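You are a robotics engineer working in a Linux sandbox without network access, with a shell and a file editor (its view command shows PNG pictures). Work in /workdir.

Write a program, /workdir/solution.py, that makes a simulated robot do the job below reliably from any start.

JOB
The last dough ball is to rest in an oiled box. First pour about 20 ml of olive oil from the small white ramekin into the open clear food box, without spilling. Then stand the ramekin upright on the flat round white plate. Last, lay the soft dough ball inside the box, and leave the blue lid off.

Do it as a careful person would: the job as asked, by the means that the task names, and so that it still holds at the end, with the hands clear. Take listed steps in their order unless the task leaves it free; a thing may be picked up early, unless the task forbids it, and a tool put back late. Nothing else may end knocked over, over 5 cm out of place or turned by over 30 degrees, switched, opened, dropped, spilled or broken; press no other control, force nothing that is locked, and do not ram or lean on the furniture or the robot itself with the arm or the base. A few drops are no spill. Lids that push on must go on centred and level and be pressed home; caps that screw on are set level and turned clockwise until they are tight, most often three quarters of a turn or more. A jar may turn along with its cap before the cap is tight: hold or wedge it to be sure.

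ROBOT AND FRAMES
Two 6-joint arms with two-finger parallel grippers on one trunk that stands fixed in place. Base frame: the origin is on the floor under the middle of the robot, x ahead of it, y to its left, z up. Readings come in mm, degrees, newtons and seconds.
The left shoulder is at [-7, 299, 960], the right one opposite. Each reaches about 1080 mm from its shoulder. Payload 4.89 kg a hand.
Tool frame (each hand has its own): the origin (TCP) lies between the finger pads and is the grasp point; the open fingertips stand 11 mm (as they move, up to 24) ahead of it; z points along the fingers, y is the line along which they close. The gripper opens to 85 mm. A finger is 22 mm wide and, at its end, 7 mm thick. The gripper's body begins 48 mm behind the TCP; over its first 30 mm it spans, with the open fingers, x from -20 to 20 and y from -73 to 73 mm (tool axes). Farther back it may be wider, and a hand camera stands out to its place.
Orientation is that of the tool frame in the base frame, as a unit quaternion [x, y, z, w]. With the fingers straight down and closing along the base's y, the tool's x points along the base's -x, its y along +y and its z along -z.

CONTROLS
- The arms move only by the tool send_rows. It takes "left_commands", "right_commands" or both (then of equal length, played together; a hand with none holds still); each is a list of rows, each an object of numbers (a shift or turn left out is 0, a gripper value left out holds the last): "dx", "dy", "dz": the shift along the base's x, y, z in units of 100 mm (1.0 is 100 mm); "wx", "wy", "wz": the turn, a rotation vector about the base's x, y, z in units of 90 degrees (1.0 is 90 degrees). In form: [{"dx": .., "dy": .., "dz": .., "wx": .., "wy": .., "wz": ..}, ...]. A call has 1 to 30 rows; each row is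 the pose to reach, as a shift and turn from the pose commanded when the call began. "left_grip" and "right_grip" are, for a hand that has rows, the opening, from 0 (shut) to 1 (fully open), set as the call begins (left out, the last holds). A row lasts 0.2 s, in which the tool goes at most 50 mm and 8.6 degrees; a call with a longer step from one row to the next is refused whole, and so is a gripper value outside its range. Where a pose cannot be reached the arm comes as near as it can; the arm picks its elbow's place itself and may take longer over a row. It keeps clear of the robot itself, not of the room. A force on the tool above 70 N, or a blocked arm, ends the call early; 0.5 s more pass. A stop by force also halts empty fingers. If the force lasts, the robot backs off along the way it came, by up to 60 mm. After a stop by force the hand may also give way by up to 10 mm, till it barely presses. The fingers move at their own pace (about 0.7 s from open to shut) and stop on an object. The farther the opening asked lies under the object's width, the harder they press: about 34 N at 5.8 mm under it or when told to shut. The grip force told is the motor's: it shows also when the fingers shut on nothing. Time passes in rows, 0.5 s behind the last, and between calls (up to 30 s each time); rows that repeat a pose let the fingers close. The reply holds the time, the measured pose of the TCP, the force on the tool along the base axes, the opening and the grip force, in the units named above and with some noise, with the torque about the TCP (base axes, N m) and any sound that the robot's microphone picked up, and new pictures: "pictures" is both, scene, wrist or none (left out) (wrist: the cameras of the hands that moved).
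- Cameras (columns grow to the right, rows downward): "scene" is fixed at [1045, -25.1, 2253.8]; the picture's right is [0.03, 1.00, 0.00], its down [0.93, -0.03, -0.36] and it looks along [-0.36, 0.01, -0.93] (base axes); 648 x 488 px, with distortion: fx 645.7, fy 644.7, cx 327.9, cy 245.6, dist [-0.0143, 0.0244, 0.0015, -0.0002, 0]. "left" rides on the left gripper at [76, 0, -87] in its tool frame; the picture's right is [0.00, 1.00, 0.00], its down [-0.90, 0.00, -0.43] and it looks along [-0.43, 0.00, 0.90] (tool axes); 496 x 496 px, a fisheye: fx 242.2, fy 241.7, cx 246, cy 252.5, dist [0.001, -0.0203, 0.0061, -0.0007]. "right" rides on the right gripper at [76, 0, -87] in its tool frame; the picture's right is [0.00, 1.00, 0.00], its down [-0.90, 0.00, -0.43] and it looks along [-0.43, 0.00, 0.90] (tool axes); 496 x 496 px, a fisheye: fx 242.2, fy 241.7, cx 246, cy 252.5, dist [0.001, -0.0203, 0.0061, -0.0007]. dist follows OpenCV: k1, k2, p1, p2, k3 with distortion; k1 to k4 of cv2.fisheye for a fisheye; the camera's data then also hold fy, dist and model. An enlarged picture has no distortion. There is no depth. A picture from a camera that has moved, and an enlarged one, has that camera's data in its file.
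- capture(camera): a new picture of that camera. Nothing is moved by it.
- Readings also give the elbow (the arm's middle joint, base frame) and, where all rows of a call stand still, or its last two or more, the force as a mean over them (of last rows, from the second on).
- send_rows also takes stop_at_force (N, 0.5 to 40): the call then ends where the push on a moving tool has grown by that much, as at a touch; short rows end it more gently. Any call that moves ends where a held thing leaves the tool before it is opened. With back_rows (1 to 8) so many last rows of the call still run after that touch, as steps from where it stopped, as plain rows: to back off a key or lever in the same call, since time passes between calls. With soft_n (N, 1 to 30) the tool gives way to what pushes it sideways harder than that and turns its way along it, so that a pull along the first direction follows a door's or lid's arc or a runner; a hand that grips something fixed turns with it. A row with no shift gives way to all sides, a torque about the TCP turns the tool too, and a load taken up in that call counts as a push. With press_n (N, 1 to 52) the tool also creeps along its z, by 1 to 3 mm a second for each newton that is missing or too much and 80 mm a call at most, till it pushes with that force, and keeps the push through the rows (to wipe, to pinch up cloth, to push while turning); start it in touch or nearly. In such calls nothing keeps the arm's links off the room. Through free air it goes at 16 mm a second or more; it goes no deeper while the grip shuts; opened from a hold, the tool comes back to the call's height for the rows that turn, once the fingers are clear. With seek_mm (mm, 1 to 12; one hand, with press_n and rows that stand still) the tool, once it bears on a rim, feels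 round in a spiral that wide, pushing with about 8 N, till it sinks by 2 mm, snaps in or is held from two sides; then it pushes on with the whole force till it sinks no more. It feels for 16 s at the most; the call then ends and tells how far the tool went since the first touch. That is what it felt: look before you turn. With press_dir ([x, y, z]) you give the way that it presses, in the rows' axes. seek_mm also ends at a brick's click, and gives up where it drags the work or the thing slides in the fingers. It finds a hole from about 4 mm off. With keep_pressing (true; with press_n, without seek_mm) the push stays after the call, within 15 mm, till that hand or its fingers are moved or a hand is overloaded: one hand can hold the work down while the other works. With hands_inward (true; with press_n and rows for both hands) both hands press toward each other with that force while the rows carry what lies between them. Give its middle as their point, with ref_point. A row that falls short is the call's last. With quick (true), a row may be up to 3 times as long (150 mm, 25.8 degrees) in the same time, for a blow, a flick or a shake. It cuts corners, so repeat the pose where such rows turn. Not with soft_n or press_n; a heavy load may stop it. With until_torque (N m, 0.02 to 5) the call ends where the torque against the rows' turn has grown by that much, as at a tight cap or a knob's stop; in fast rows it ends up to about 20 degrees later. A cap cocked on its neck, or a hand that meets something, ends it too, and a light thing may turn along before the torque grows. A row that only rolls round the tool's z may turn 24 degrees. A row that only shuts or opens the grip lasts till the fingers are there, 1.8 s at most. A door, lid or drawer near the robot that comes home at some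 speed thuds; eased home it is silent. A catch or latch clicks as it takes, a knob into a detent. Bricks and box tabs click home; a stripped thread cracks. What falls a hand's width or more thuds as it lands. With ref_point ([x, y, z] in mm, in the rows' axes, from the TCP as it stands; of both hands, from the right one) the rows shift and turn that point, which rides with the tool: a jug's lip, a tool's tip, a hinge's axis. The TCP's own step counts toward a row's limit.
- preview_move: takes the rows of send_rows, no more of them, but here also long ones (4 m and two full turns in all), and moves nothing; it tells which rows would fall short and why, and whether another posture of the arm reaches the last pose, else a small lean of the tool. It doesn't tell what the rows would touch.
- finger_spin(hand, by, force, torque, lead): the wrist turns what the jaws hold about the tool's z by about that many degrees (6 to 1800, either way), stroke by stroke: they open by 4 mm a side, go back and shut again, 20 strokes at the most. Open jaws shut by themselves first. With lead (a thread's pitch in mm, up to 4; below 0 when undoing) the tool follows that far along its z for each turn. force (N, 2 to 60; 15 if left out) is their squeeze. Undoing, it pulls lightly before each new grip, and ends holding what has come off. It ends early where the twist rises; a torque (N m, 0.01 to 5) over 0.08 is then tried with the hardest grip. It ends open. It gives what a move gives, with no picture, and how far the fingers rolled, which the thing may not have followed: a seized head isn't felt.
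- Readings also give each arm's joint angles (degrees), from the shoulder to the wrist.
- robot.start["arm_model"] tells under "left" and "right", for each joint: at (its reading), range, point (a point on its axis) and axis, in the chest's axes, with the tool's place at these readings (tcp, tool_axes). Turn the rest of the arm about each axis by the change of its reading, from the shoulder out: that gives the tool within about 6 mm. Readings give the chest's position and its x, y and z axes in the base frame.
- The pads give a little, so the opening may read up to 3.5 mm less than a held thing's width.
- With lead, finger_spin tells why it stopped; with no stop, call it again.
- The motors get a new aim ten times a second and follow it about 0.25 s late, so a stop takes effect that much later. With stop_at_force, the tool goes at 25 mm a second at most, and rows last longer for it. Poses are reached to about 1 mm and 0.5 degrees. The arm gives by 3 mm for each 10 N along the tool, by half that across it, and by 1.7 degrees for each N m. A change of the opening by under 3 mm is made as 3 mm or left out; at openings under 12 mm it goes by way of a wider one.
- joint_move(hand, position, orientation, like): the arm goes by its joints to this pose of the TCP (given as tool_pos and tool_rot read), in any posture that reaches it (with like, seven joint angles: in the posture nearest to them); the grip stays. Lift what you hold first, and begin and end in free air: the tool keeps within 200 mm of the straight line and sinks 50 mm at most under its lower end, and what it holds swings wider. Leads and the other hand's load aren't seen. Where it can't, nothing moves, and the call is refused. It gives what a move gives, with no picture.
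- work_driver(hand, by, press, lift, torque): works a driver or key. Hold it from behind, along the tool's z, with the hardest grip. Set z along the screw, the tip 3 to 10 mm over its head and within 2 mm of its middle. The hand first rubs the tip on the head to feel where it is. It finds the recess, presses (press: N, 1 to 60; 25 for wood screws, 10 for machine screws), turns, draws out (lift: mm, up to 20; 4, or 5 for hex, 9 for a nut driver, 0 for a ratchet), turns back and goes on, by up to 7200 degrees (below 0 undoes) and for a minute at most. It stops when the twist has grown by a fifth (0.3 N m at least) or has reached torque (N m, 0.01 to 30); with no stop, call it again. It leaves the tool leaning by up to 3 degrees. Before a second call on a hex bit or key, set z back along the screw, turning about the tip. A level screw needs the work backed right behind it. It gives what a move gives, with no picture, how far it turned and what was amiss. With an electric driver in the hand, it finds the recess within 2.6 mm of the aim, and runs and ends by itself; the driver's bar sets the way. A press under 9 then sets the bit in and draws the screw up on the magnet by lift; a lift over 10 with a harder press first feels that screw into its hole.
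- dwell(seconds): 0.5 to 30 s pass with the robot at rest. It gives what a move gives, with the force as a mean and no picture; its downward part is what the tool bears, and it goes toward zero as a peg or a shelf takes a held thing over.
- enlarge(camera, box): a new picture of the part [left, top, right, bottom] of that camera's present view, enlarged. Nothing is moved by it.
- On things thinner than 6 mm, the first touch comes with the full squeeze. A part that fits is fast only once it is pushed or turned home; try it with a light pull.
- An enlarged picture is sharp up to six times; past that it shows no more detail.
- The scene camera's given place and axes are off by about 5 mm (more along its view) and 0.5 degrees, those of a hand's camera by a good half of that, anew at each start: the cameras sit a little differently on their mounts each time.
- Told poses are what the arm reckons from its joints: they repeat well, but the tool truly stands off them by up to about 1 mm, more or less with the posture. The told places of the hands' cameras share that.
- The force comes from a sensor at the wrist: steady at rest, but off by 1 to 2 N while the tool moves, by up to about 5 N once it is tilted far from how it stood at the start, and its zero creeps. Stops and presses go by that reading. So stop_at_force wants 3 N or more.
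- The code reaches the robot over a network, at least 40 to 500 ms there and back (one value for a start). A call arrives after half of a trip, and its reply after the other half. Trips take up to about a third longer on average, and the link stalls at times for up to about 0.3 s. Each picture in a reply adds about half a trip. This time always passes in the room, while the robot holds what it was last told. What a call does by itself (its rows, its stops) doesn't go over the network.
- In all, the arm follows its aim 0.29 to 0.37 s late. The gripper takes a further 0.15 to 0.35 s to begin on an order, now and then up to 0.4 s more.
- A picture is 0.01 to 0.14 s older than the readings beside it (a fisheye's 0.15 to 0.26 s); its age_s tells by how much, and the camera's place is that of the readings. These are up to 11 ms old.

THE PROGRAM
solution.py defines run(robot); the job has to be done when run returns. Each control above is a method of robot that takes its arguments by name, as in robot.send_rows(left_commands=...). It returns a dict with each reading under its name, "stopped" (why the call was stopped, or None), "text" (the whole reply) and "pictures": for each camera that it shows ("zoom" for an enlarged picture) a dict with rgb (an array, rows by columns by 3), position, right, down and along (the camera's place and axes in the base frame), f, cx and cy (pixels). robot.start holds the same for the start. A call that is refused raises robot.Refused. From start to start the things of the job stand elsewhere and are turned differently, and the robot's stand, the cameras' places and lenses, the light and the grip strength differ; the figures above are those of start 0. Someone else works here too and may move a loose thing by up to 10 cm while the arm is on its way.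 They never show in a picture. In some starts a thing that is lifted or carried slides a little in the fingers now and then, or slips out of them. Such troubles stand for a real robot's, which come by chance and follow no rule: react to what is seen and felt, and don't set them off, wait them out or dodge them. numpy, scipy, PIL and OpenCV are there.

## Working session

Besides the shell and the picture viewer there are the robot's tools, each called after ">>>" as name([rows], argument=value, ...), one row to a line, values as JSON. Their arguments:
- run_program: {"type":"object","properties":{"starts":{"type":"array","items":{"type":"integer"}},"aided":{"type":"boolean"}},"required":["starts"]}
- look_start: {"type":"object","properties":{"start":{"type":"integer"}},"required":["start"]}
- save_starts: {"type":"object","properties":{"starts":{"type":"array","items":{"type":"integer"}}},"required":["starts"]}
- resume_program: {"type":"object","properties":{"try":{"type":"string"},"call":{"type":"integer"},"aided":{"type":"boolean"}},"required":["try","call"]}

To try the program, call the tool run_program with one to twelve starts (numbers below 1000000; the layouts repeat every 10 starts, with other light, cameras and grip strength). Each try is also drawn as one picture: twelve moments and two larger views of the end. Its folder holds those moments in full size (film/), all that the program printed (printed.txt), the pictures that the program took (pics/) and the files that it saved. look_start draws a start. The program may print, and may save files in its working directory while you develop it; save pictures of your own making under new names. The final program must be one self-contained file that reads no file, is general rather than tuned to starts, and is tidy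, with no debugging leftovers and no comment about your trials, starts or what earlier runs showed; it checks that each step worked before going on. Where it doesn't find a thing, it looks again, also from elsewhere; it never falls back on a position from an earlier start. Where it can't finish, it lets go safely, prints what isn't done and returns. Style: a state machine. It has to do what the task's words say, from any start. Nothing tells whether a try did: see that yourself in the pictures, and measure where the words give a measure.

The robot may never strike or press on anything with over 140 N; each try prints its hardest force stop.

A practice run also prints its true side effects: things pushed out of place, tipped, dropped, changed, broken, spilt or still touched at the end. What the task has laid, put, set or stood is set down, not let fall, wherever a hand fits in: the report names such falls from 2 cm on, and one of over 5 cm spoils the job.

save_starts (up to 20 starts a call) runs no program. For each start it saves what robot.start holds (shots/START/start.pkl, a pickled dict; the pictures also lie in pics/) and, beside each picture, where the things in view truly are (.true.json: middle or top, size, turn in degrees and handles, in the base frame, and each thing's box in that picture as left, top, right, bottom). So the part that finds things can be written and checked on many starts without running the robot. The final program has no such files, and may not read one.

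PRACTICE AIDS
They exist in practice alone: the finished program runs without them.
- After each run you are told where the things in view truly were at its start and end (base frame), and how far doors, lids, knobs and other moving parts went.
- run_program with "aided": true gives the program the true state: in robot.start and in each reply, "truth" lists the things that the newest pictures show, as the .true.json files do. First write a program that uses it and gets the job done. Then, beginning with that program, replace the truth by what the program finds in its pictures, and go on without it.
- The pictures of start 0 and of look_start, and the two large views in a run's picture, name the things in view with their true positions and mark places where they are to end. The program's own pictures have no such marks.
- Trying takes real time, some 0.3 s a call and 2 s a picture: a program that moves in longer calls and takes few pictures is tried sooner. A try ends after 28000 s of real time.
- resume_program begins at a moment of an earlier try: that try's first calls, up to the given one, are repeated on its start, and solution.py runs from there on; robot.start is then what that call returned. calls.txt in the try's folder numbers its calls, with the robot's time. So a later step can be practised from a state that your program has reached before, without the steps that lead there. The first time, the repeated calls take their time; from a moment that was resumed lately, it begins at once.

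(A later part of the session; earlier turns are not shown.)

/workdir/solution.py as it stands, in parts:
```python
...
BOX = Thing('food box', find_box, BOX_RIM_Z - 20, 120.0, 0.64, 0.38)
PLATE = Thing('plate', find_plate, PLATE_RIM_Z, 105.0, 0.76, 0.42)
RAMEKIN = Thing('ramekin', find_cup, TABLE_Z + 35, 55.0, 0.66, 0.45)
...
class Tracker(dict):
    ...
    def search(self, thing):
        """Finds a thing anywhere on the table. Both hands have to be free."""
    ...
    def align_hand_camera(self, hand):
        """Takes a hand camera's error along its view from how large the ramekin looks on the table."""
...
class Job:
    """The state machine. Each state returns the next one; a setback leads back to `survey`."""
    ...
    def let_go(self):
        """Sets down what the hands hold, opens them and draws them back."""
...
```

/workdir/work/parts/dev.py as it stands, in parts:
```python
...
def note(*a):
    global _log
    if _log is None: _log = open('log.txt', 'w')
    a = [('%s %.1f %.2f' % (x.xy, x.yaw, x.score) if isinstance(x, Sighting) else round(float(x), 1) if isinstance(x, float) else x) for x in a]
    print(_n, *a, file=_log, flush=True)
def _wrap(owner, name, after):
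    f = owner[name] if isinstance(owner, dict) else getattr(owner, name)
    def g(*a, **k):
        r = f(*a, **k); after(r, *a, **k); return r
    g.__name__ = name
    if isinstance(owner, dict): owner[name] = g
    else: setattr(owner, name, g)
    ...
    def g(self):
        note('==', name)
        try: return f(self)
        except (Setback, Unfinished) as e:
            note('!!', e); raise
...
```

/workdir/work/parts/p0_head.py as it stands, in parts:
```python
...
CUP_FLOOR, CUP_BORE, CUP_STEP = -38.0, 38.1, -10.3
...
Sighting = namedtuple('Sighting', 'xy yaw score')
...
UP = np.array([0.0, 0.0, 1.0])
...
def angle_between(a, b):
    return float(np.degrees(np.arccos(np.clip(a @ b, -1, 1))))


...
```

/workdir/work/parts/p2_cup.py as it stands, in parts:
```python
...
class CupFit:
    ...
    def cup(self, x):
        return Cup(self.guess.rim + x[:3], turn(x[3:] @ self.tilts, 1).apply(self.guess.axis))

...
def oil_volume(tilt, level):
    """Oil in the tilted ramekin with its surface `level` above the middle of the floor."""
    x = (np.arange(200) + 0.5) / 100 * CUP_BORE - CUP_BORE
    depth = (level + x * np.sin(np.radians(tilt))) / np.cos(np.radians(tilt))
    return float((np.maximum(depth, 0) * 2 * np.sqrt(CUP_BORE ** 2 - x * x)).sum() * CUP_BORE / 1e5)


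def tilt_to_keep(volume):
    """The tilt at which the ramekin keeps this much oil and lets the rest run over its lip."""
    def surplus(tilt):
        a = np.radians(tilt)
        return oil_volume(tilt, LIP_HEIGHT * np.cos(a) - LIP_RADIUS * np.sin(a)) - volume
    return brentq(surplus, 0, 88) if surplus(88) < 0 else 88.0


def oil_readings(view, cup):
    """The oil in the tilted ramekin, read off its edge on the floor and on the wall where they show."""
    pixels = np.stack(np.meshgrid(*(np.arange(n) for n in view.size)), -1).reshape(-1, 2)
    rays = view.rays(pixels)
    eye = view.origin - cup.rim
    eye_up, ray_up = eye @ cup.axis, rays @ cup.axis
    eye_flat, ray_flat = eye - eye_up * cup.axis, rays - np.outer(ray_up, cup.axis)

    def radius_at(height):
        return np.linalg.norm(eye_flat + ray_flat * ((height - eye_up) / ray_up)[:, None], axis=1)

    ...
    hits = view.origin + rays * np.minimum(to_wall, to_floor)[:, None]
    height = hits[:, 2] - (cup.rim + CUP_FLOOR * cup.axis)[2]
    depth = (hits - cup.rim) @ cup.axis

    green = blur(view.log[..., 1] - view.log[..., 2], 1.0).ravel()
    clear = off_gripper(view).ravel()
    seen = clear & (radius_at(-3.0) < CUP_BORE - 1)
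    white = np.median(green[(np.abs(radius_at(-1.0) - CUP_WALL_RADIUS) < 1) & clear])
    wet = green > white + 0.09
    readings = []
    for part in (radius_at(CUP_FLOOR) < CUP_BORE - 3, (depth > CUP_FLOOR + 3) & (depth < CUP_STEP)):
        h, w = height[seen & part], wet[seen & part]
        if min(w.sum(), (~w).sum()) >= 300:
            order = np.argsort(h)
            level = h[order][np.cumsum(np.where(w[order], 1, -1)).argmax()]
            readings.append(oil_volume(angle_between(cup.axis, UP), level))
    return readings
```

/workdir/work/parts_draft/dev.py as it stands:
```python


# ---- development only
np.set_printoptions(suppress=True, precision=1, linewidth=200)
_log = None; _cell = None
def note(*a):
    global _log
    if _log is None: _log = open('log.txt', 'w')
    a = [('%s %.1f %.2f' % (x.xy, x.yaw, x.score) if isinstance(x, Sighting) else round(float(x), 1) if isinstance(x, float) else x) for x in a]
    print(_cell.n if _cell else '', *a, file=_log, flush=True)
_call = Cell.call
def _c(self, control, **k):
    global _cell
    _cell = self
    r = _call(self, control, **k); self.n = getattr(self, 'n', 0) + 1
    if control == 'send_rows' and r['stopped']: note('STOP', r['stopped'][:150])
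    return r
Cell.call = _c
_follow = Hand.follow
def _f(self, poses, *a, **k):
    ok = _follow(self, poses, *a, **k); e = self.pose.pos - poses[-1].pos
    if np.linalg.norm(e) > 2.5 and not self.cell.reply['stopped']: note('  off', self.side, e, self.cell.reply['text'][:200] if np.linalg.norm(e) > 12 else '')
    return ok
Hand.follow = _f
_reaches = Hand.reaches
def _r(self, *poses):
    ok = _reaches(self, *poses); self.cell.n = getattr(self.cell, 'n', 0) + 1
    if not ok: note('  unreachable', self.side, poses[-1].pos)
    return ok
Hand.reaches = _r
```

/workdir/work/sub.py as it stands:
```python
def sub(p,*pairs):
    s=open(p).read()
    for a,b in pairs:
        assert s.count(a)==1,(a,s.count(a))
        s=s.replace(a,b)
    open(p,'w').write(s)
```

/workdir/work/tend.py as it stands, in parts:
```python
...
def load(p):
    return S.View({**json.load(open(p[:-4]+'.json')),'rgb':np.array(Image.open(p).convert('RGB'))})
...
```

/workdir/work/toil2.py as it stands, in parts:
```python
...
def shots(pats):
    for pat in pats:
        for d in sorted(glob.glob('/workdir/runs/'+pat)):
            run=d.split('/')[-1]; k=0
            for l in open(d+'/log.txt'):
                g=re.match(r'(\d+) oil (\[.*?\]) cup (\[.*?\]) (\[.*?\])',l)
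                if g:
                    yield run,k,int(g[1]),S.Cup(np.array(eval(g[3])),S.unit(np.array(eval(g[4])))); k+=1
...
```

```bash
cd /workdir && cat work/parts/p0_head.py work/parts/p3_robot.py
```

```text
"""Oil a food box from a ramekin, stand the ramekin on a plate, lay a dough ball in the box.

Lengths are in mm, angles in degrees and volumes in ml, all in the robot's base frame.
"""
from collections import Counter, namedtuple
from itertools import chain

import cv2
import numpy as np
from scipy import fft, ndimage
from scipy.optimize import brentq, least_squares, minimize
from scipy.spatial.transform import Rotation

OIL_WANTED, OIL_SHORT_AT_MOST = 20.0, 1.5
MOST_VISITS = 8  # of one state

# The table and the things on it.
TABLE_Z = 900.0
TABLE_MIDDLE, TABLE_HALF = (760.0, 0.0), (400.0, 700.0)
BOX_RIM_Z, BOX_FLOOR_Z = TABLE_Z + 68, TABLE_Z + 3
BOX_RIM, BOX_FLOOR = (87.0, 74.7, 22.5), (81.0, 68.2, 21.0)  # half length, half width, corner
PLATE_RADIUS, PLATE_RIM_Z, PLATE_FLOOR_Z = 99.0, TABLE_Z + 20, TABLE_Z + 6
DOUGH_RADIUS, DOUGH_EDGE_Z, DOUGH_TOP_Z = 68.0, TABLE_Z + 17, TABLE_Z + 38
DOUGH_ONCE_PINCHED = (80.0, 55.0, 55.0)
OFF_MIDDLE_AT_MOST = 32.0  # for the ramekin on the plate and for the dough in the box

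# The ramekin, with heights counted from the top of its rim.
CUP_HEIGHT, CUP_RADIUS, CUP_WALL_RADIUS = 46.0, 44.5, 41.5
CUP_FLOOR, CUP_BORE, CUP_STEP = -38.0, 38.1, -10.3

# Its visible circular edges. `side` is the span of the circle that shows (1 faces the camera, -1 is
# farthest), `bright` and `warm` tell how the picture changes across the edge, going outward.
# The first four show against the ramekin itself, whatever lies behind it.
Edge = namedtuple('Edge', 'radius height rounding side bright warm')
CUP_EDGES = (
    Edge(41.4, -2.6, -1.5, (0.25, 1.0), 1, 0),     # near rim, inside
    Edge(43.9, -2.9, 0.0, (0.6, 1.0), -1, 0),      # near rim, outside
    Edge(40.0, -1.0, 0.0, (-1.0, -0.15), 1, 0),    # far rim, inside
    Edge(37.9, -9.1, 0.0, (-1.0, -0.15), 1, 0),    # step in the far wall
    Edge(43.0, -1.5, 1.5, (-1.0, 0.45), 0.3, -2),  # far rim, outside
    Edge(38.1, -46.5, 3.0, (0.82, 1.0), 1, -1),    # foot
)

Sighting = namedtuple('Sighting', 'xy yaw score')
Cup = namedtuple('Cup', 'rim axis')

# The robot.
UP = np.array([0.0, 0.0, 1.0])
FINGERS_DOWN = Rotation.from_quat([0, 1, 0, 0])
CAMERA_ON_TOOL = np.array([76.0, 0.0, -87.0])
PIVOT = {'left': np.array([60.0, 420.0]), 'right': np.array([60.0, -420.0])}
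FULL_OPENING, ROW_TIME = 85.0, 0.2
PARK = {'left': (400.0, 380.0, 1260.0), 'right': (400.0, -380.0, 1260.0)}
CRUISE_Z = TABLE_Z + 190

# Looking: stations are (heading of the line of sight, its slant off the vertical, distance).
MOVED_AT_MOST, UNMOVED = 115.0, 11.0
TOP_VIEWS = ((0, 10, 320), (30, 25, 330), (-30, 30, 380))
CUP_VIEWS = ((45, 12, 260), (0, 20, 260), (-30, 30, 260))
DOUGH_VIEWS = ((10, 35, 330), (30, 45, 380), (0, 55, 460))
SIDE_VIEWS = {'right': ((80, 33, 480), (55, 42, 520), (100, 45, 520)),
              'left': ((-70, 36, 480), (-55, 42, 520), (-100, 45, 520))}

# The ramekin is pinched by its wall from above and tipped away from the fingers.
CUP_OPENING, WALL_OPENINGS = 26.0, (3.0, 11.0)
SLIDE_AT_MOST, SWING_AT_MOST = 10.0, 14.0
CUP_AS_GRIPPED = Cup(np.array([0.0, CUP_WALL_RADIUS, 0.0]), np.array([0.0, 0.061, -0.998]))
LIP_HEADING, LIP_RADIUS, LIP_HEIGHT = 135.0, 39.6, 37.3
LEVEL_REACH, REACH_PER_DEGREE = 740.0, 4.5  # of the lip, when it is tipped toward the shoulder
CARRY_Z, GAUGE_TILT = BOX_RIM_Z + 27 + CUP_HEIGHT, 27.0

# The dough is wider than the gripper, so a fold is pinched up in its middle.
PINCH_OPEN, PINCH_GAP, PINCH_Z, RELEASE_OPEN = 80.0, 6.0, TABLE_Z + 16, 60.0
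LEANS = (0.0, 8.0, 15.0, 22.0, 30.0)
DOUGH_CARRY_Z, DOUGH_SKEW = TABLE_Z + 165, 28.0
DOUGH_WEIGHS_AT_LEAST, LAY_FORCE = 1.3, 5.0  # newtons


def turn(axis, angle):
    return Rotation.from_rotvec(np.asarray(axis, float) * angle, degrees=True)


def unit(v):
    return v / np.linalg.norm(v, axis=-1, keepdims=True)


def heading(angle):
    a = np.radians(angle)
    return np.stack([np.cos(a), np.sin(a), 0 * a], -1)


def bearing(v):
    return float(np.degrees(np.arctan2(v[1], v[0])))


def at_height(xy, z):
    xy = np.asarray(xy, float)[..., :2]
    return np.concatenate([xy, np.full(xy.shape[:-1] + (1,), float(z))], -1)


def gap(a, b):
    return float(np.linalg.norm(np.asarray(a)[:2] - np.asarray(b)[:2]))


def angle_between(a, b):
    return float(np.degrees(np.arccos(np.clip(a @ b, -1, 1))))


def ring(axis, count):
    """Unit vectors all round an axis."""
    first = unit(np.cross(axis, np.eye(3)[np.argmin(np.abs(axis))]))
    angle = np.linspace(0, 2 * np.pi, count, endpoint=False)[:, None]
    return np.cos(angle) * first + np.sin(angle) * np.cross(axis, first)


def blur(image, sigma):
    return cv2.GaussianBlur(image, (0, 0), sigma)


def soft(value, knee):
    """Squashes a response into -1..1, so that faint and strong edges count nearly alike."""
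    return value / np.hypot(value, knee)


def sample(image, pixels):
    return ndimage.map_coordinates(image, [pixels[..., 1], pixels[..., 0]], order=1, mode='nearest')


# ---------------------------------------------------------------- pictures

class View:
    """A picture together with its camera's geometry."""

    def __init__(self, picture):
        self.rgb = picture['rgb'].astype(np.float32)
        self.log = np.log(self.rgb + 4)
        self.size = np.array(self.rgb.shape[1::-1])
        self.origin = np.array(picture['position'], float)
        self.axes = np.array([picture[k] for k in ('right', 'down', 'along')], float)
        self.focal = np.array([picture['f'], picture.get('fy', picture['f'])])
        self.centre = np.array([picture['cx'], picture['cy']])
        self.dist = picture.get('dist')
        self.fisheye = picture.get('model') == 'fisheye'

    def project(self, points):
        x, y, z = np.moveaxis((points - self.origin) @ self.axes.T, -1, 0)
        k = self.dist
        if self.fisheye:
            r = np.hypot(x, y) + 1e-9
            t = np.arctan2(r, z)
            scale = t * np.polyval([k[3], k[2], k[1], k[0], 1], t * t) / r
            u, v = x * scale, y * scale
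        else:
            z = np.maximum(z, 1e-3)
            u, v = x / z, y / z
            if k is not None:
                r2 = np.minimum(u * u + v * v, 1.5)
                scale = np.polyval([k[4], k[1], k[0], 1], r2)
                u, v = (u * scale + 2 * k[2] * u * v + k[3] * (r2 + 2 * u * u),
                        v * scale + 2 * k[3] * u * v + k[2] * (r2 + 2 * v * v))
        return self.centre + self.focal * np.stack([u, v], -1)

    def shows(self, pixels):
        inside = ((pixels >= 1) & (pixels <= self.size - 2)).all(-1)
        if self.fisheye:
            inside &= np.linalg.norm(pixels - self.centre, axis=-1) < 0.52 * self.size[0]
        return inside

    def rays(self, pixels):
        """Lines of sight through pixels of a picture without distortion."""
        return unit(at_height((pixels - self.centre) / self.focal, 1) @ self.axes)

    def on_plane(self, pixels, z):
        rays = self.rays(pixels)
        return self.origin + rays * (z - self.origin[2]) / rays[..., 2:]


# ---------------------------------------------------------------- the robot

class Setback(Exception):
    """A step went wrong, but may work at another try."""


class Unfinished(Exception):
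    """The job can't go on."""


class Pose(namedtuple('Pose', 'pos rot')):
    """A pose of a TCP."""

    def shifted(self, shift):
        return Pose(self.pos + shift, self.rot)

    def at_height(self, z):
        return Pose(at_height(self.pos, z), self.rot)

    def to_base(self, cup):
        return Cup(self.pos + self.rot.apply(cup.rim), self.rot.apply(cup.axis))

    def to_tool(self, cup):
        return Cup(self.rot.inv().apply(cup.rim - self.pos), self.rot.inv().apply(cup.axis))


def tool_turn(yaw, lean=0.0):
    """Fingers down, then leant toward the heading `yaw`; the camera is on the opposite side."""
    return turn(UP, yaw) * turn([0, 1, 0], -lean) * FINGERS_DOWN


def viewpoint(target, yaw, slant, distance):
    """The pose from which a hand's camera sees `target` past the fingers, `slant` off the vertical."""
    rot = tool_turn(yaw, max(slant - 20.0, 0.0))
    sight = np.sin(np.radians(slant)) * heading(yaw) - np.cos(np.radians(slant)) * UP
    return Pose(target - distance * sight - rot.apply(CAMERA_ON_TOOL), rot)


def eased(count):
    """Fractions of a move that starts and ends gently."""
    t = np.arange(1, count + 1) / count
    return t * t * (3 - 2 * t)


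class Cell:
    """The robot with its latest readings, its hands and its cameras."""

    def __init__(self, robot):
        self.robot, self.reply = robot, robot.start
        self.left, self.right = Hand(self, 'left'), Hand(self, 'right')
        self.lenses = {name: View(picture) for name, picture in robot.start['pictures'].items()}
        self.offsets = {name: np.zeros(3) for name in self.lenses}  # from its told place, in its own axes
        self.mounts = {}
        for hand in (self.left, self.right):
            lens, (pos, rot) = self.lenses[hand.side], hand.pose
            self.mounts[hand.side] = hand, rot.inv().apply(lens.origin - pos), rot.inv().apply(lens.axes)

    def call(self, control, **arguments):
        self.reply = {**self.reply, **getattr(self.robot, control)(**arguments)}
        return self.reply

    def wait(self, seconds):
        self.call('dwell', seconds=seconds)

    def lens(self, camera):
        """The geometry of a camera's whole view, as it stands now."""
        lens = self.lenses[camera]
        if camera in self.mounts:
            hand, origin, axes = self.mounts[camera]
            lens.origin, lens.axes = hand.pose.pos + hand.pose.rot.apply(origin), hand.pose.rot.apply(axes)
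        return lens

    def view(self, camera, picture):
        view = View(picture)
        view.origin += self.offsets[camera] @ self.lens(camera).axes
        return view

    def picture(self, camera):
        return self.view(camera, self.call('capture', camera=camera)['pictures'][camera])

    def close_up(self, camera, point, radius):
        """An enlarged view of the ball of this radius round a point, or the whole view."""
        lens = self.lens(camera)
        outline = lens.project(point + radius * ring(unit(point - lens.origin), 24))
        low, high = np.maximum(outline.min(0), 0), np.minimum(outline.max(0), lens.size)
        if (high - low).min() < 40 or (high - low).max() > 0.75 * lens.size[0]:
            return self.picture(camera)
        try:
            reply = self.call('enlarge', camera=camera, box=[int(v) for v in (*low, *high)])
        except self.robot.Refused:
            return self.picture(camera)
        return self.view(camera, reply['pictures']['zoom'])


class Hand:
    """One arm. `aim` is the commanded pose, from which the rows of a call are counted."""

    def __init__(self, cell, side):
        self.cell, self.side = cell, side
        self.aim = self.pose

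    def reading(self, name):
        return self.cell.reply[f'{self.side}_{name}']

    @property
    def pose(self):
        return Pose(np.array(self.reading('tool_pos'), float), Rotation.from_quat(self.reading('tool_rot')))

    @property
    def opening(self):
        return self.reading('gripper_width')

    def lift_force(self):
        """Upward force on the tool at rest."""
        self.cell.wait(0.6)
        return self.reading('mean force')[2]

    def rows(self, poses):
        steps = [np.r_[(pos - self.aim.pos) / 100, (rot * self.aim.rot.inv()).as_rotvec(degrees=True) / 90]
                 for pos, rot in poses]
        return [dict(zip(('dx', 'dy', 'dz', 'wx', 'wy', 'wz'), map(float, step))) for step in steps]

    def reaches(self, *poses):
        """Whether the arm can go through these poses, one after the other."""
        try:
            reply = self.cell.robot.preview_move(**{f'{self.side}_commands': self.rows(poses)})
        except self.cell.robot.Refused:
            return False
        return 'every row is in reach' in reply['text']

    def follow(self, poses, opening=None, hold=2, **options):
        """Plays the poses as rows; False if the hand was stopped or fell short."""
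        poses = list(poses) + [poses[-1]] * hold
        if opening is not None:
            options[f'{self.side}_grip'] = opening / FULL_OPENING
        for first in range(0, len(poses), 30):
            chunk = poses[first:first + 30]
            reply = self.cell.call('send_rows', **{f'{self.side}_commands': self.rows(chunk)}, **options)
            short = 'out of reach' in reply['text'] or np.linalg.norm(self.pose.pos - chunk[-1].pos) > 25
            if reply['stopped'] or short:
                self.aim = self.pose
                return False
            self.aim = chunk[-1]
        return True

    def go(self, goal, speed=220.0, spin=38.0, **options):
        """Moves in a straight line at up to `speed` mm/s and `spin` degrees/s; False if it fell short."""
        shift, twist = goal.pos - self.aim.pos, (goal.rot * self.aim.rot.inv()).as_rotvec(degrees=True)
        count = int(np.ceil(1.5 * max(np.linalg.norm(shift) / speed, np.linalg.norm(twist) / spin, 1e-3) / ROW_TIME))
        return self.follow([Pose(self.aim.pos + t * shift, turn(twist, t) * self.aim.rot)
                            for t in eased(count)], **options)

    def move(self, goal, **options):
        """A straight move that has to arrive."""
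        if not (self.reaches(goal) and self.go(goal, **options)):
            raise Setback(f'the {self.side} hand did not get where it was sent')

    def touch(self, goal, force, speed):
        """Goes toward the goal till it feels this force; False if it felt nothing."""
        self.go(goal, speed=speed, stop_at_force=force)
        return bool(self.cell.reply['stopped'])

    def set_opening(self, opening, seconds=1.2):
        return self.follow([self.aim], opening=opening, hold=int(seconds / ROW_TIME))

    def above(self, z):
        """The hand's pose raised to this height, and drawn toward the shoulder as far as that takes."""
        back = unit(at_height(PIVOT[self.side] - self.aim.pos[:2], 0))
        poses = [self.aim.at_height(z).shifted(way * back) for way in (0, 20, 40, 60, 90)]
        return next((pose for pose in poses if self.reaches(pose.shifted(-10 * back))), poses[-1])

    def rise(self, z, speed):
        if self.aim.pos[2] < z - 5:
            self.go(self.above(z), speed=speed)

    def travel(self, goal, **options):
        """Goes to a pose by way of the free air above the things; False if it can't."""
        top = max(CRUISE_Z, goal.pos[2])
        route = [goal.at_height(top)] + [goal] * bool(top > goal.pos[2])
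        if self.aim.pos[2] < CRUISE_Z - 5:
            route.insert(0, self.above(CRUISE_Z))
        return self.reaches(*route) and all(self.go(pose, **options) for pose in route)

    def park(self):
        self.travel(Pose(np.array(PARK[self.side]), tool_turn(0)))
```

```bash
cd /workdir && cat work/build.sh; ls work work/parts runs | head -120; cat work/parts/spill.py; cat work/parts/dev.py; cat work/tend.py; cat work/pic.py
```

```text
cd /workdir/work/parts; cat p0_head.py p1_find.py p2_cup.py p3_robot.py p4_job.py "$@" > /workdir/solution.py; cd /workdir; python3 -c "import solution"; rm -rf __pycache__
runs:
002_start0
003_start0
004_start0
004_start1
004_start4
004_start6
005_start0
006_start0
006_start1
006_start10
006_start11
006_start2
006_start3
006_start4
006_start5
006_start6
006_start7
007_start0
007_start10
008_start0
008_start21
008_start22
008_start23
008_start24
008_start25
008_start26
008_start27
008_start28
008_start29
009_start24
012_start0
012_start1
012_start2
012_start3
012_start5
012_start7
013_start0
014_start9
015_start30
015_start31
015_start32
015_start33
015_start34
015_start35
015_start36
015_start37
015_start38
015_start39
016_start0
017_start40
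017_start41
017_start42
017_start43
017_start44
017_start45
018_start40
018_start42
018_start44
018_start46
018_start47
018_start48
018_start49
018_start50
018_start51
018_start52
019_start0
020_start1
020_start2
020_start3
020_start4
020_start5
020_start6
020_start7
020_start8
020_start9
021_start0
022_start0
022_start1
022_start27
022_start28
022_start9
023_start11
023_start2
023_start20
023_start25
023_start7
023_start9
024_start18
024_start27
024_start36
024_start45
024_start9
025_start27
025_start45
025_start54
025_start55
025_start72
025_start82
025_start9
026_start60
026_start61
026_start62
026_start63
026_start64
026_start65
026_start66
026_start67
026_start68
026_start69
026_start70
026_start71
027_start73
027_start74
027_start75
027_start76
027_start77
027_start78
027_start79
027_start80


# ---- control experiment, development only: empty the ramekin over the bare table
def run(robot):
    job = Job(robot); T = job.things
    job.let_go(); T.search(BOX); T.search(RAMEKIN); T.align_hand_camera(job.left)
    state = job.look_at_ramekin
    while state != job.carry_to_box: state = state()
    T[BOX] = Sighting(T[RAMEKIN].xy + [-40, 0], 0, 1)
    job.left.move(job.pour_pose(0), speed=140); job.check_hold()
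    first = job.read_oil()
    job.tip(40, 12); job.tip(86, 6); job.cell.wait(8)
    job.tip(27, 15); job.cell.wait(1.5); job.look_in_hand()
    print('gauge %.1f' % first, 'tilt', tilt_to_keep(1.0))
    job.tip(0, 20); T[BOX] = Sighting(np.array([0, -900.]), 0, 1); T[PLATE] = T[BOX]
    job.let_go()


# ---- development only
np.set_printoptions(suppress=True, precision=1, linewidth=200)
_log = None; _n = 0
def note(*a):
    global _log
    if _log is None: _log = open('log.txt', 'w')
    a = [('%s %.1f %.2f' % (x.xy, x.yaw, x.score) if isinstance(x, Sighting) else round(float(x), 1) if isinstance(x, float) else x) for x in a]
    print(_n, *a, file=_log, flush=True)
def _wrap(owner, name, after):
    f = owner[name] if isinstance(owner, dict) else getattr(owner, name)
    def g(*a, **k):
        r = f(*a, **k); after(r, *a, **k); return r
    g.__name__ = name
    if isinstance(owner, dict): owner[name] = g
    else: setattr(owner, name, g)
def _called(r, self, control, **k):
    global _n; _n += 1
    if control == 'send_rows' and r['stopped']: note('STOP', r['stopped'][:110])
    if control == 'send_rows' and 'out of reach' in r['text']: note('SHORT', r['text'][r['text'].find('out of reach')-12:][:200])
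_wrap(Cell, 'call', _called)
def _reached(ok, self, *poses):
    global _n; _n += 1
    if not ok: note('  unreachable', self.side, poses[-1].pos)
_wrap(Hand, 'reaches', _reached)
def _followed(ok, self, poses, *a, **k):
    e = self.pose.pos - poses[-1].pos
    if (np.linalg.norm(e) > 8 or not ok) and not self.cell.reply['stopped']: note('  off', self.side, e, self.cell.reply['text'][-600:] if not ok else '')
_wrap(Hand, 'follow', _followed)
_wrap(Hand, 'touch', lambda r, self, *a: note('touch', self.side, r, self.pose.pos))
_wrap(Hand, 'lift_force', lambda r, self: note('force', r, 'open', self.opening, 'grip', self.reading('grasp_force')))
_wrap(Tracker, 'spot', lambda r, self, thing, camera, *a: note('spot', thing.name, camera, r))
_wrap(Tracker, 'moved', lambda r, self, thing, *a: r and note('MOVED', thing.name))
_wrap(Tracker, 'align_scene_camera', lambda r, self, *a: note('offsets', self.cell.offsets))
_wrap(globals(), 'oil_readings', lambda r, view, cup: note('oil', np.array(r), 'cup', np.round(cup.rim, 2).tolist(), np.round(cup.axis, 5).tolist()))
_wrap(CupFit, 'best', lambda x, fit, span: note('fit', span, (fit.support(x) * 10).round(), 'x', x, 'rim z', fit.cup(x).rim[2], 'tilt', angle_between(fit.cup(x).axis, UP)))
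_wrap(Job, 'look_in_hand', lambda r, self: note('  held', self.held.rim, self.held.axis[:2] * 57.3, self.left.opening, self.left.reading('grasp_force')))
def _state(name):
    f = getattr(Job, name)
    def g(self):
        note('==', name)
        try: return f(self)
        except (Setback, Unfinished) as e:
            note('!!', e); raise
    setattr(Job, name, g)
for _s in 'survey look_at_ramekin look_at_dough take_ramekin carry_to_box gauge_oil pour stand_ramekin check_ramekin take_dough lay_dough check_dough let_go'.split(): _state(_s)
import sys, json, glob, re; sys.path.insert(0,'/workdir')
import numpy as np; from PIL import Image
import solution as S
def load(p):
    return S.View({**json.load(open(p[:-4]+'.json')),'rgb':np.array(Image.open(p).convert('RGB'))})
def truth(n):
    d=json.load(open(glob.glob(f'/workdir/shots/{n%10}/**/*scene.true.json',recursive=True)[0]))
    return {t['name']:np.array(t['centre']) for t in d['things']}
if __name__=='__main__':
  for shape in [(76,58,58),(76,54,54),(80,56,56),(72,56,56),(76,58,45),(80,60,60)]:
    S.DOUGH_ONCE_PINCHED=shape; out=[]
    for d in sorted(glob.glob('/workdir/runs/015_start3*')):
        n=int(d[-2:]); t=truth(n); v=load(sorted(glob.glob(d+'/pics/*.png'))[-1])
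        box=t['food box'][:2]
        f=list(S.find_dough(v,box,115.0))
        out.append('%.2f(%d)'%(f[0].score,S.gap(f[0].xy,box)))
    print(shape,*out)
"""pic.py run call...: the pictures taken at these calls"""
import sys,glob
def pic(run,call):
    calls=[l.split() for l in open(f'/workdir/runs/{run}/calls.txt')]
    shots=[int(c[0]) for c in calls if c[-1] in('capture','enlarge')]
    files=[f for f in sorted(glob.glob(f'/workdir/runs/{run}/pics/*.png'),key=lambda f:int(f.split('/')[-1].split('_')[0])) if '/000_' not in f]
    return files[shots.index(call)]
if __name__=='__main__':
    for a in sys.argv[1:]:
        r,c=a.split(':'); print(pic(r,int(c)))
```

```bash
cd /workdir/work && ls /workdir/runs | tail -40 && cat > tshow.py <<'E'
from toil2 import *
ims=[]
for c in list(shots(['028_start66','028_start73','028_start74','026_start71']))[:8]:
    ims.append(np.array(Image.open(pic(c[0],c[2])).convert('RGB').resize((400,400))))
    print(c[0],c[1])
W=np.concatenate([np.concatenate(ims[0::2],1),np.concatenate(ims[1::2],1)],0)
Image.fromarray(W).save('/tmp/g.png')
E
python3 tshow.py
```

```text
026_start66
026_start67
026_start68
026_start69
026_start70
026_start71
027_start73
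027_start74
027_start75
027_start76
027_start77
027_start78
027_start79
027_start80
027_start81
027_start83
027_start84
027_start85
028_start66
028_start67
028_start73
028_start74
028_start78
028_start79
028_start81
028_start85
029_start66
029_start73
030_start61
030_start63
030_start66
030_start67
030_start70
030_start71
030_start73
030_start74
030_start75
030_start78
030_start79
030_start81
028_start66 0
028_start66 1
028_start73 0
028_start73 1
028_start74 0
028_start74 1
026_start71 0
026_start71 1
```

View /tmp/g.png

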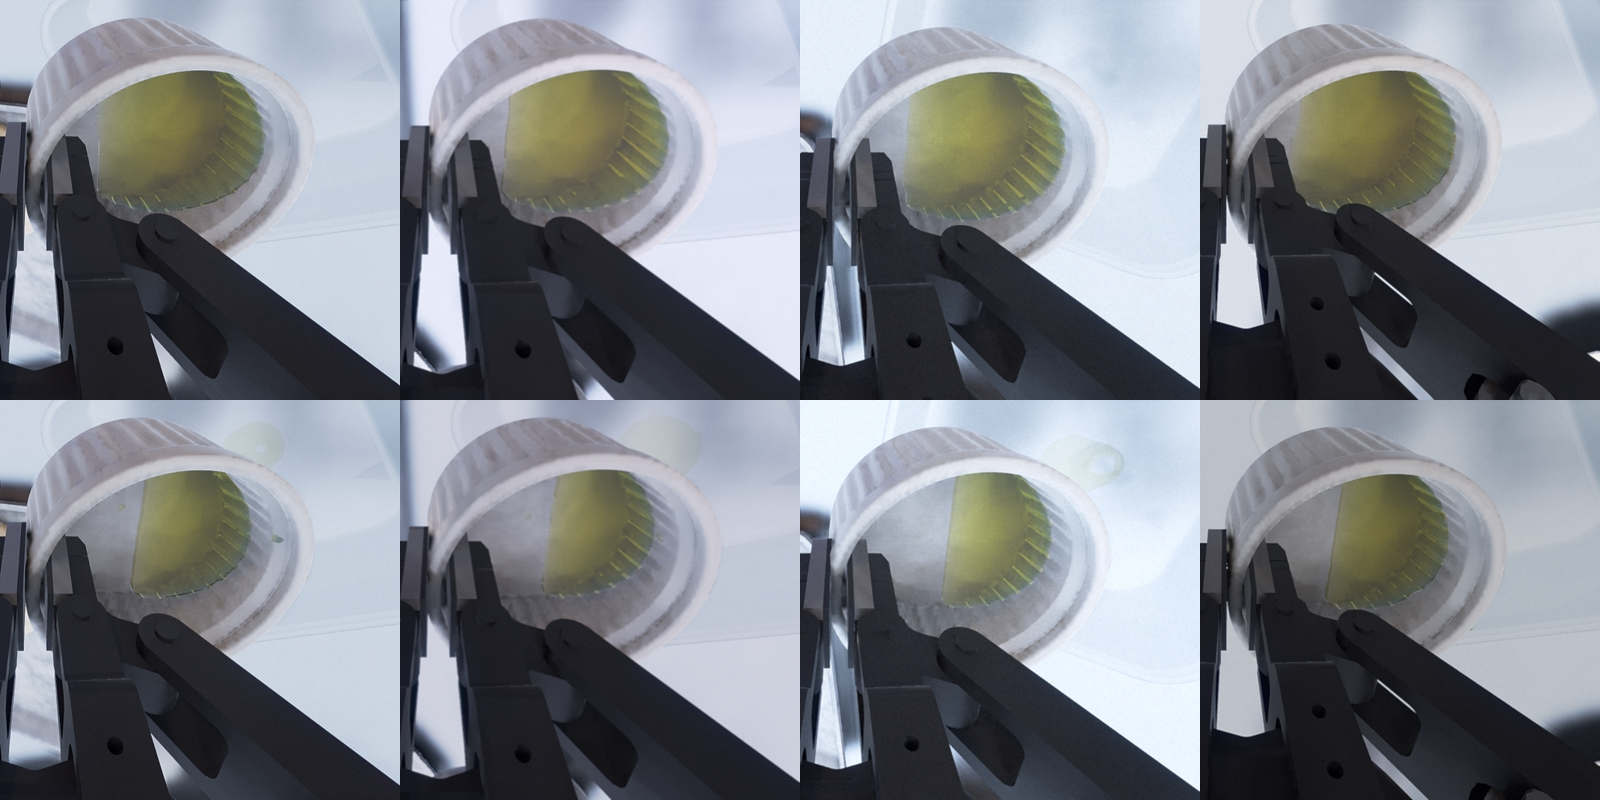

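```bash
cd /workdir/work && cat > toil3.py <<'E'
import pickle,sys; sys.path.insert(0,'/workdir')
import numpy as np, solution as S
R=pickle.load(open('oil.pkl','rb'))
def split(h,g,thr):
    o=np.argsort(h); return h[o][np.cumsum(np.where(g[o]>thr,1,-1)).argmax()]
def level(h,L,white,d):
    g=L[:,1]-L[:,2]; w=white[1]-white[2]
    lv=split(h,g,w+0.09)
    m=(h>lv+1.5)&(h<lv+5)
    if m.sum()<50: return np.nan
    base=np.median(g[m]); near=np.abs(h-lv)<4
    return split(h[near],g[near],base+d)
if __name__=='__main__':
  for d in (0.03,0.045,0.06,0.09):
    V=np.array([[S.oil_volume(r['tilt'],level(*r[p],r['white'],d)) for p in('floor','wall')] for r in R if r['k']==0])
    print(d,'floor %.2f %.2f wall %.2f %.2f mean %.2f %.2f'%(np.nanmean(V[:,0]),np.nanstd(V[:,0]),np.nanmean(V[:,1]),np.nanstd(V[:,1]),np.nanmean(V.mean(1)),np.nanstd(V.mean(1))), 'corr %.2f'%np.corrcoef(V[np.isfinite(V).all(1)].T)[0,1])
  O=np.array([r['old'] for r in R if r['k']==0 and len(r['old'])==2]); print(O.mean(0),O.std(0),O.mean(1).std())
  for r in R:
    print(r['run'],r['k'],'%.1f'%r['tilt'],np.round(r['old'],1),np.round([S.oil_volume(r['tilt'],level(*r[p],r['white'],0.045)) for p in('floor','wall')],1)) if r['run'][:3] in('028','029','030') else 0
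E
python3 toil3.py
```

```text
0.03 floor 35.73 1.29 wall 36.23 0.70 mean 35.98 0.69 corr -0.13
0.045 floor 35.41 1.25 wall 35.65 0.73 mean 35.53 0.66 corr -0.19
0.06 floor 35.20 1.22 wall 35.07 0.79 mean 35.13 0.72 corr -0.01
0.09 floor 34.73 1.12 wall 34.09 0.85 mean 34.41 0.73 corr 0.09
[34.4 34. ] [1.1 1.1] 0.8639958829813109
028_start66 0 26.9 [34.7 34.3] [36.2 35.6]
028_start66 1 27.2 [14.9 15.7] [15.2 16.8]
028_start67 0 26.7 [34.2 33.3] [35.2 35.4]
028_start67 1 26.9 [13.5 15. ] [13.7 16.8]
028_start73 0 26.9 [32.4 32.1] [33.3 34.9]
028_start73 1 27.3 [11.3 11. ] [11.8 12.8]
028_start74 0 26.0 [33.3 32.6] [34.6 35.5]
028_start74 1 27.0 [12.4 11.4] [12.8 13.8]
028_start78 0 26.9 [36.1 34.5] [37.6 35.6]
028_start78 1 27.1 [15.3 15.3] [15.5 16.3]
028_start79 0 26.7 [33.2 35.5] [33.9 35.5]
028_start79 1 27.1 [13.6 15. ] [13.8 16. ]
028_start81 0 26.9 [33.6 33.2] [35.4 34.9]
028_start81 1 26.7 [13.4 14.1] [13.9 15.5]
028_start85 0 26.4 [34.4 34.9] [35.3 35.8]
028_start85 1 27.1 [14.1 15.7] [14.4 16.7]
029_start66 0 27.3 [35.3 34.3] [36.4 35.6]
029_start66 1 27.3 [15.1 15.3] [15.4 17.8]
029_start73 0 26.8 [32.7 31.9] [33.4 35.2]
029_start73 1 27.4 [11.4 10.9] [11.9 12.9]
030_start61 0 27.5 [34.7 33. ] [35.2 35.2]
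030_start63 0 27.3 [33.2 34.9] [33.4 36.2]
030_start66 0 27.2 [35.4 33.1] [36.3 35.8]
030_start67 0 27.2 [34.9 34.3] [36.4 35.4]
030_start70 0 27.3 [35.4 34.6] [36.3 35.5]
030_start71 0 27.3 [35.3 33.8] [35.7 35.6]
030_start73 0 26.7 [33.8 32.5] [35.6 35.1]
030_start74 0 27.6 [32.1 32.6] [33.1 36. ]
030_start75 0 27.2 [35. 33.] [35.7 35. ]
030_start78 0 26.6 [34.8 33.8] [35.7 36. ]
030_start79 0 27.3 [34.2 35.4] [35.  36.6]
```

```bash
cd /workdir/work && cp parts/spill.py parts/spill_all.py && cat > /tmp/e.py <<'E'
import sys; sys.path.insert(0,'/workdir/work')
from sub import sub
sub('/workdir/work/parts/p2_cup.py',
('''    x = (np.arange(200) + 0.5) / 100 * CUP_BORE - CUP_BORE
    depth = (level + x * np.sin(np.radians(tilt))) / np.cos(np.radians(tilt))
    return float((np.maximum(depth, 0) * 2 * np.sqrt(CUP_BORE ** 2 - x * x)).sum() * CUP_BORE / 1e5)
''','''    x = (np.arange(200) + 0.5) / 100 * POOL_RADIUS - POOL_RADIUS
    depth = (level + x * np.sin(np.radians(tilt))) / np.cos(np.radians(tilt))
    return float((np.maximum(depth, 0) * 2 * np.sqrt(POOL_RADIUS ** 2 - x * x)).sum() * POOL_RADIUS / 1e5)
'''),
('''def oil_readings(view, cup):
''','''def shoreline(height, wet):
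    """The height that best parts the wet pixels below it from the dry ones above it."""
    order = np.argsort(height)
    return height[order][np.cumsum(np.where(wet[order], 1, -1)).argmax()]


def oil_level(height, green, white):
    """The height at which the oil's tint sets in on a surface; None unless it shows wet and dry."""
    if len(height) < 600:
        return None
    level = shoreline(height, green > white + 0.09)
    dry = (height > level + 1) & (height < level + 5)
    if min(dry.sum(), (height < level).sum()) < 200:
        return None
    near = np.abs(height - level) < 4
    return shoreline(height[near], green[near] > np.median(green[dry]) + 0.04)


def oil_readings(view, cup):
'''),
('''    wet = green > white + 0.09
    readings = []
    for part in (radius_at(CUP_FLOOR) < CUP_BORE - 3, (depth > CUP_FLOOR + 3) & (depth < CUP_STEP)):
        h, w = height[seen & part], wet[seen & part]
        if min(w.sum(), (~w).sum()) >= 300:
            order = np.argsort(h)
            level = h[order][np.cumsum(np.where(w[order], 1, -1)).argmax()]
            readings.append(oil_volume(angle_between(cup.axis, UP), level))
    return readings
''','''    floor = seen & (radius_at(CUP_FLOOR) < CUP_BORE - 3)
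    wall = seen & (depth > CUP_FLOOR + 3) & (depth < CUP_STEP)
    levels = [oil_level(height[part], green[part], white) for part in (floor, wall)]
    return [oil_volume(angle_between(cup.axis, UP), level) for level in levels if level is not None]
'''))
sub('/workdir/work/parts/p0_head.py',
('''CUP_FLOOR, CUP_BORE, CUP_STEP = -38.0, 38.1, -10.3
''','''CUP_FLOOR, CUP_BORE, CUP_STEP = -38.0, 38.1, -10.3
POOL_RADIUS = 39.4  # of a plain cylinder that holds as much oil
'''))
E
python3 /tmp/e.py
cat > parts/spill.py <<'E'


# ---- control experiment, development only: a normal pour, but over the bare table
_wrap(globals(), 'oil_level', lambda r, *a: note('level', None if r is None else '%.2f' % r))
def run(robot):
    job = Job(robot); T = job.things
    job.let_go(); T.search(BOX); T.search(RAMEKIN); T.search(PLATE); T.align_hand_camera(job.left)
    job.box_moved = lambda: False
    far = T[BOX]
    for attempt in range(4):
        try:
            state = job.look_at_ramekin
            while state != job.carry_to_box: state = state()
            T[BOX] = Sighting(T[RAMEKIN].xy + [-40, 0], 0, 1)
            while state != job.stand_ramekin: state = state()
            break
        except Setback as e:
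            print('Setback', e); T[BOX] = far; job.let_go()
    print('gauge %.1f -> %.1f poured %.1f' % (job.oil_at_first, job.oil_left, job.oil_at_first - job.oil_left))
    T[BOX] = far
    job.let_go()
E
sh build.sh dev.py spill.py; cd /workdir; python3 -c "
import solution as S
for v in (40,38,25,20,19,18,15): print(v,S.tilt_to_keep(v))
print(S.oil_volume(27,6.2),S.oil_volume(27,0))"; rm -rf __pycache__
```

```text
40 42.44178310682241
38 43.51505127803199
25 52.03301602605272
20 56.273522233610436
19 57.20743466523801
18 58.177075962557375
15 61.301720591175716
41.45707427220136 20.781673184078905
```

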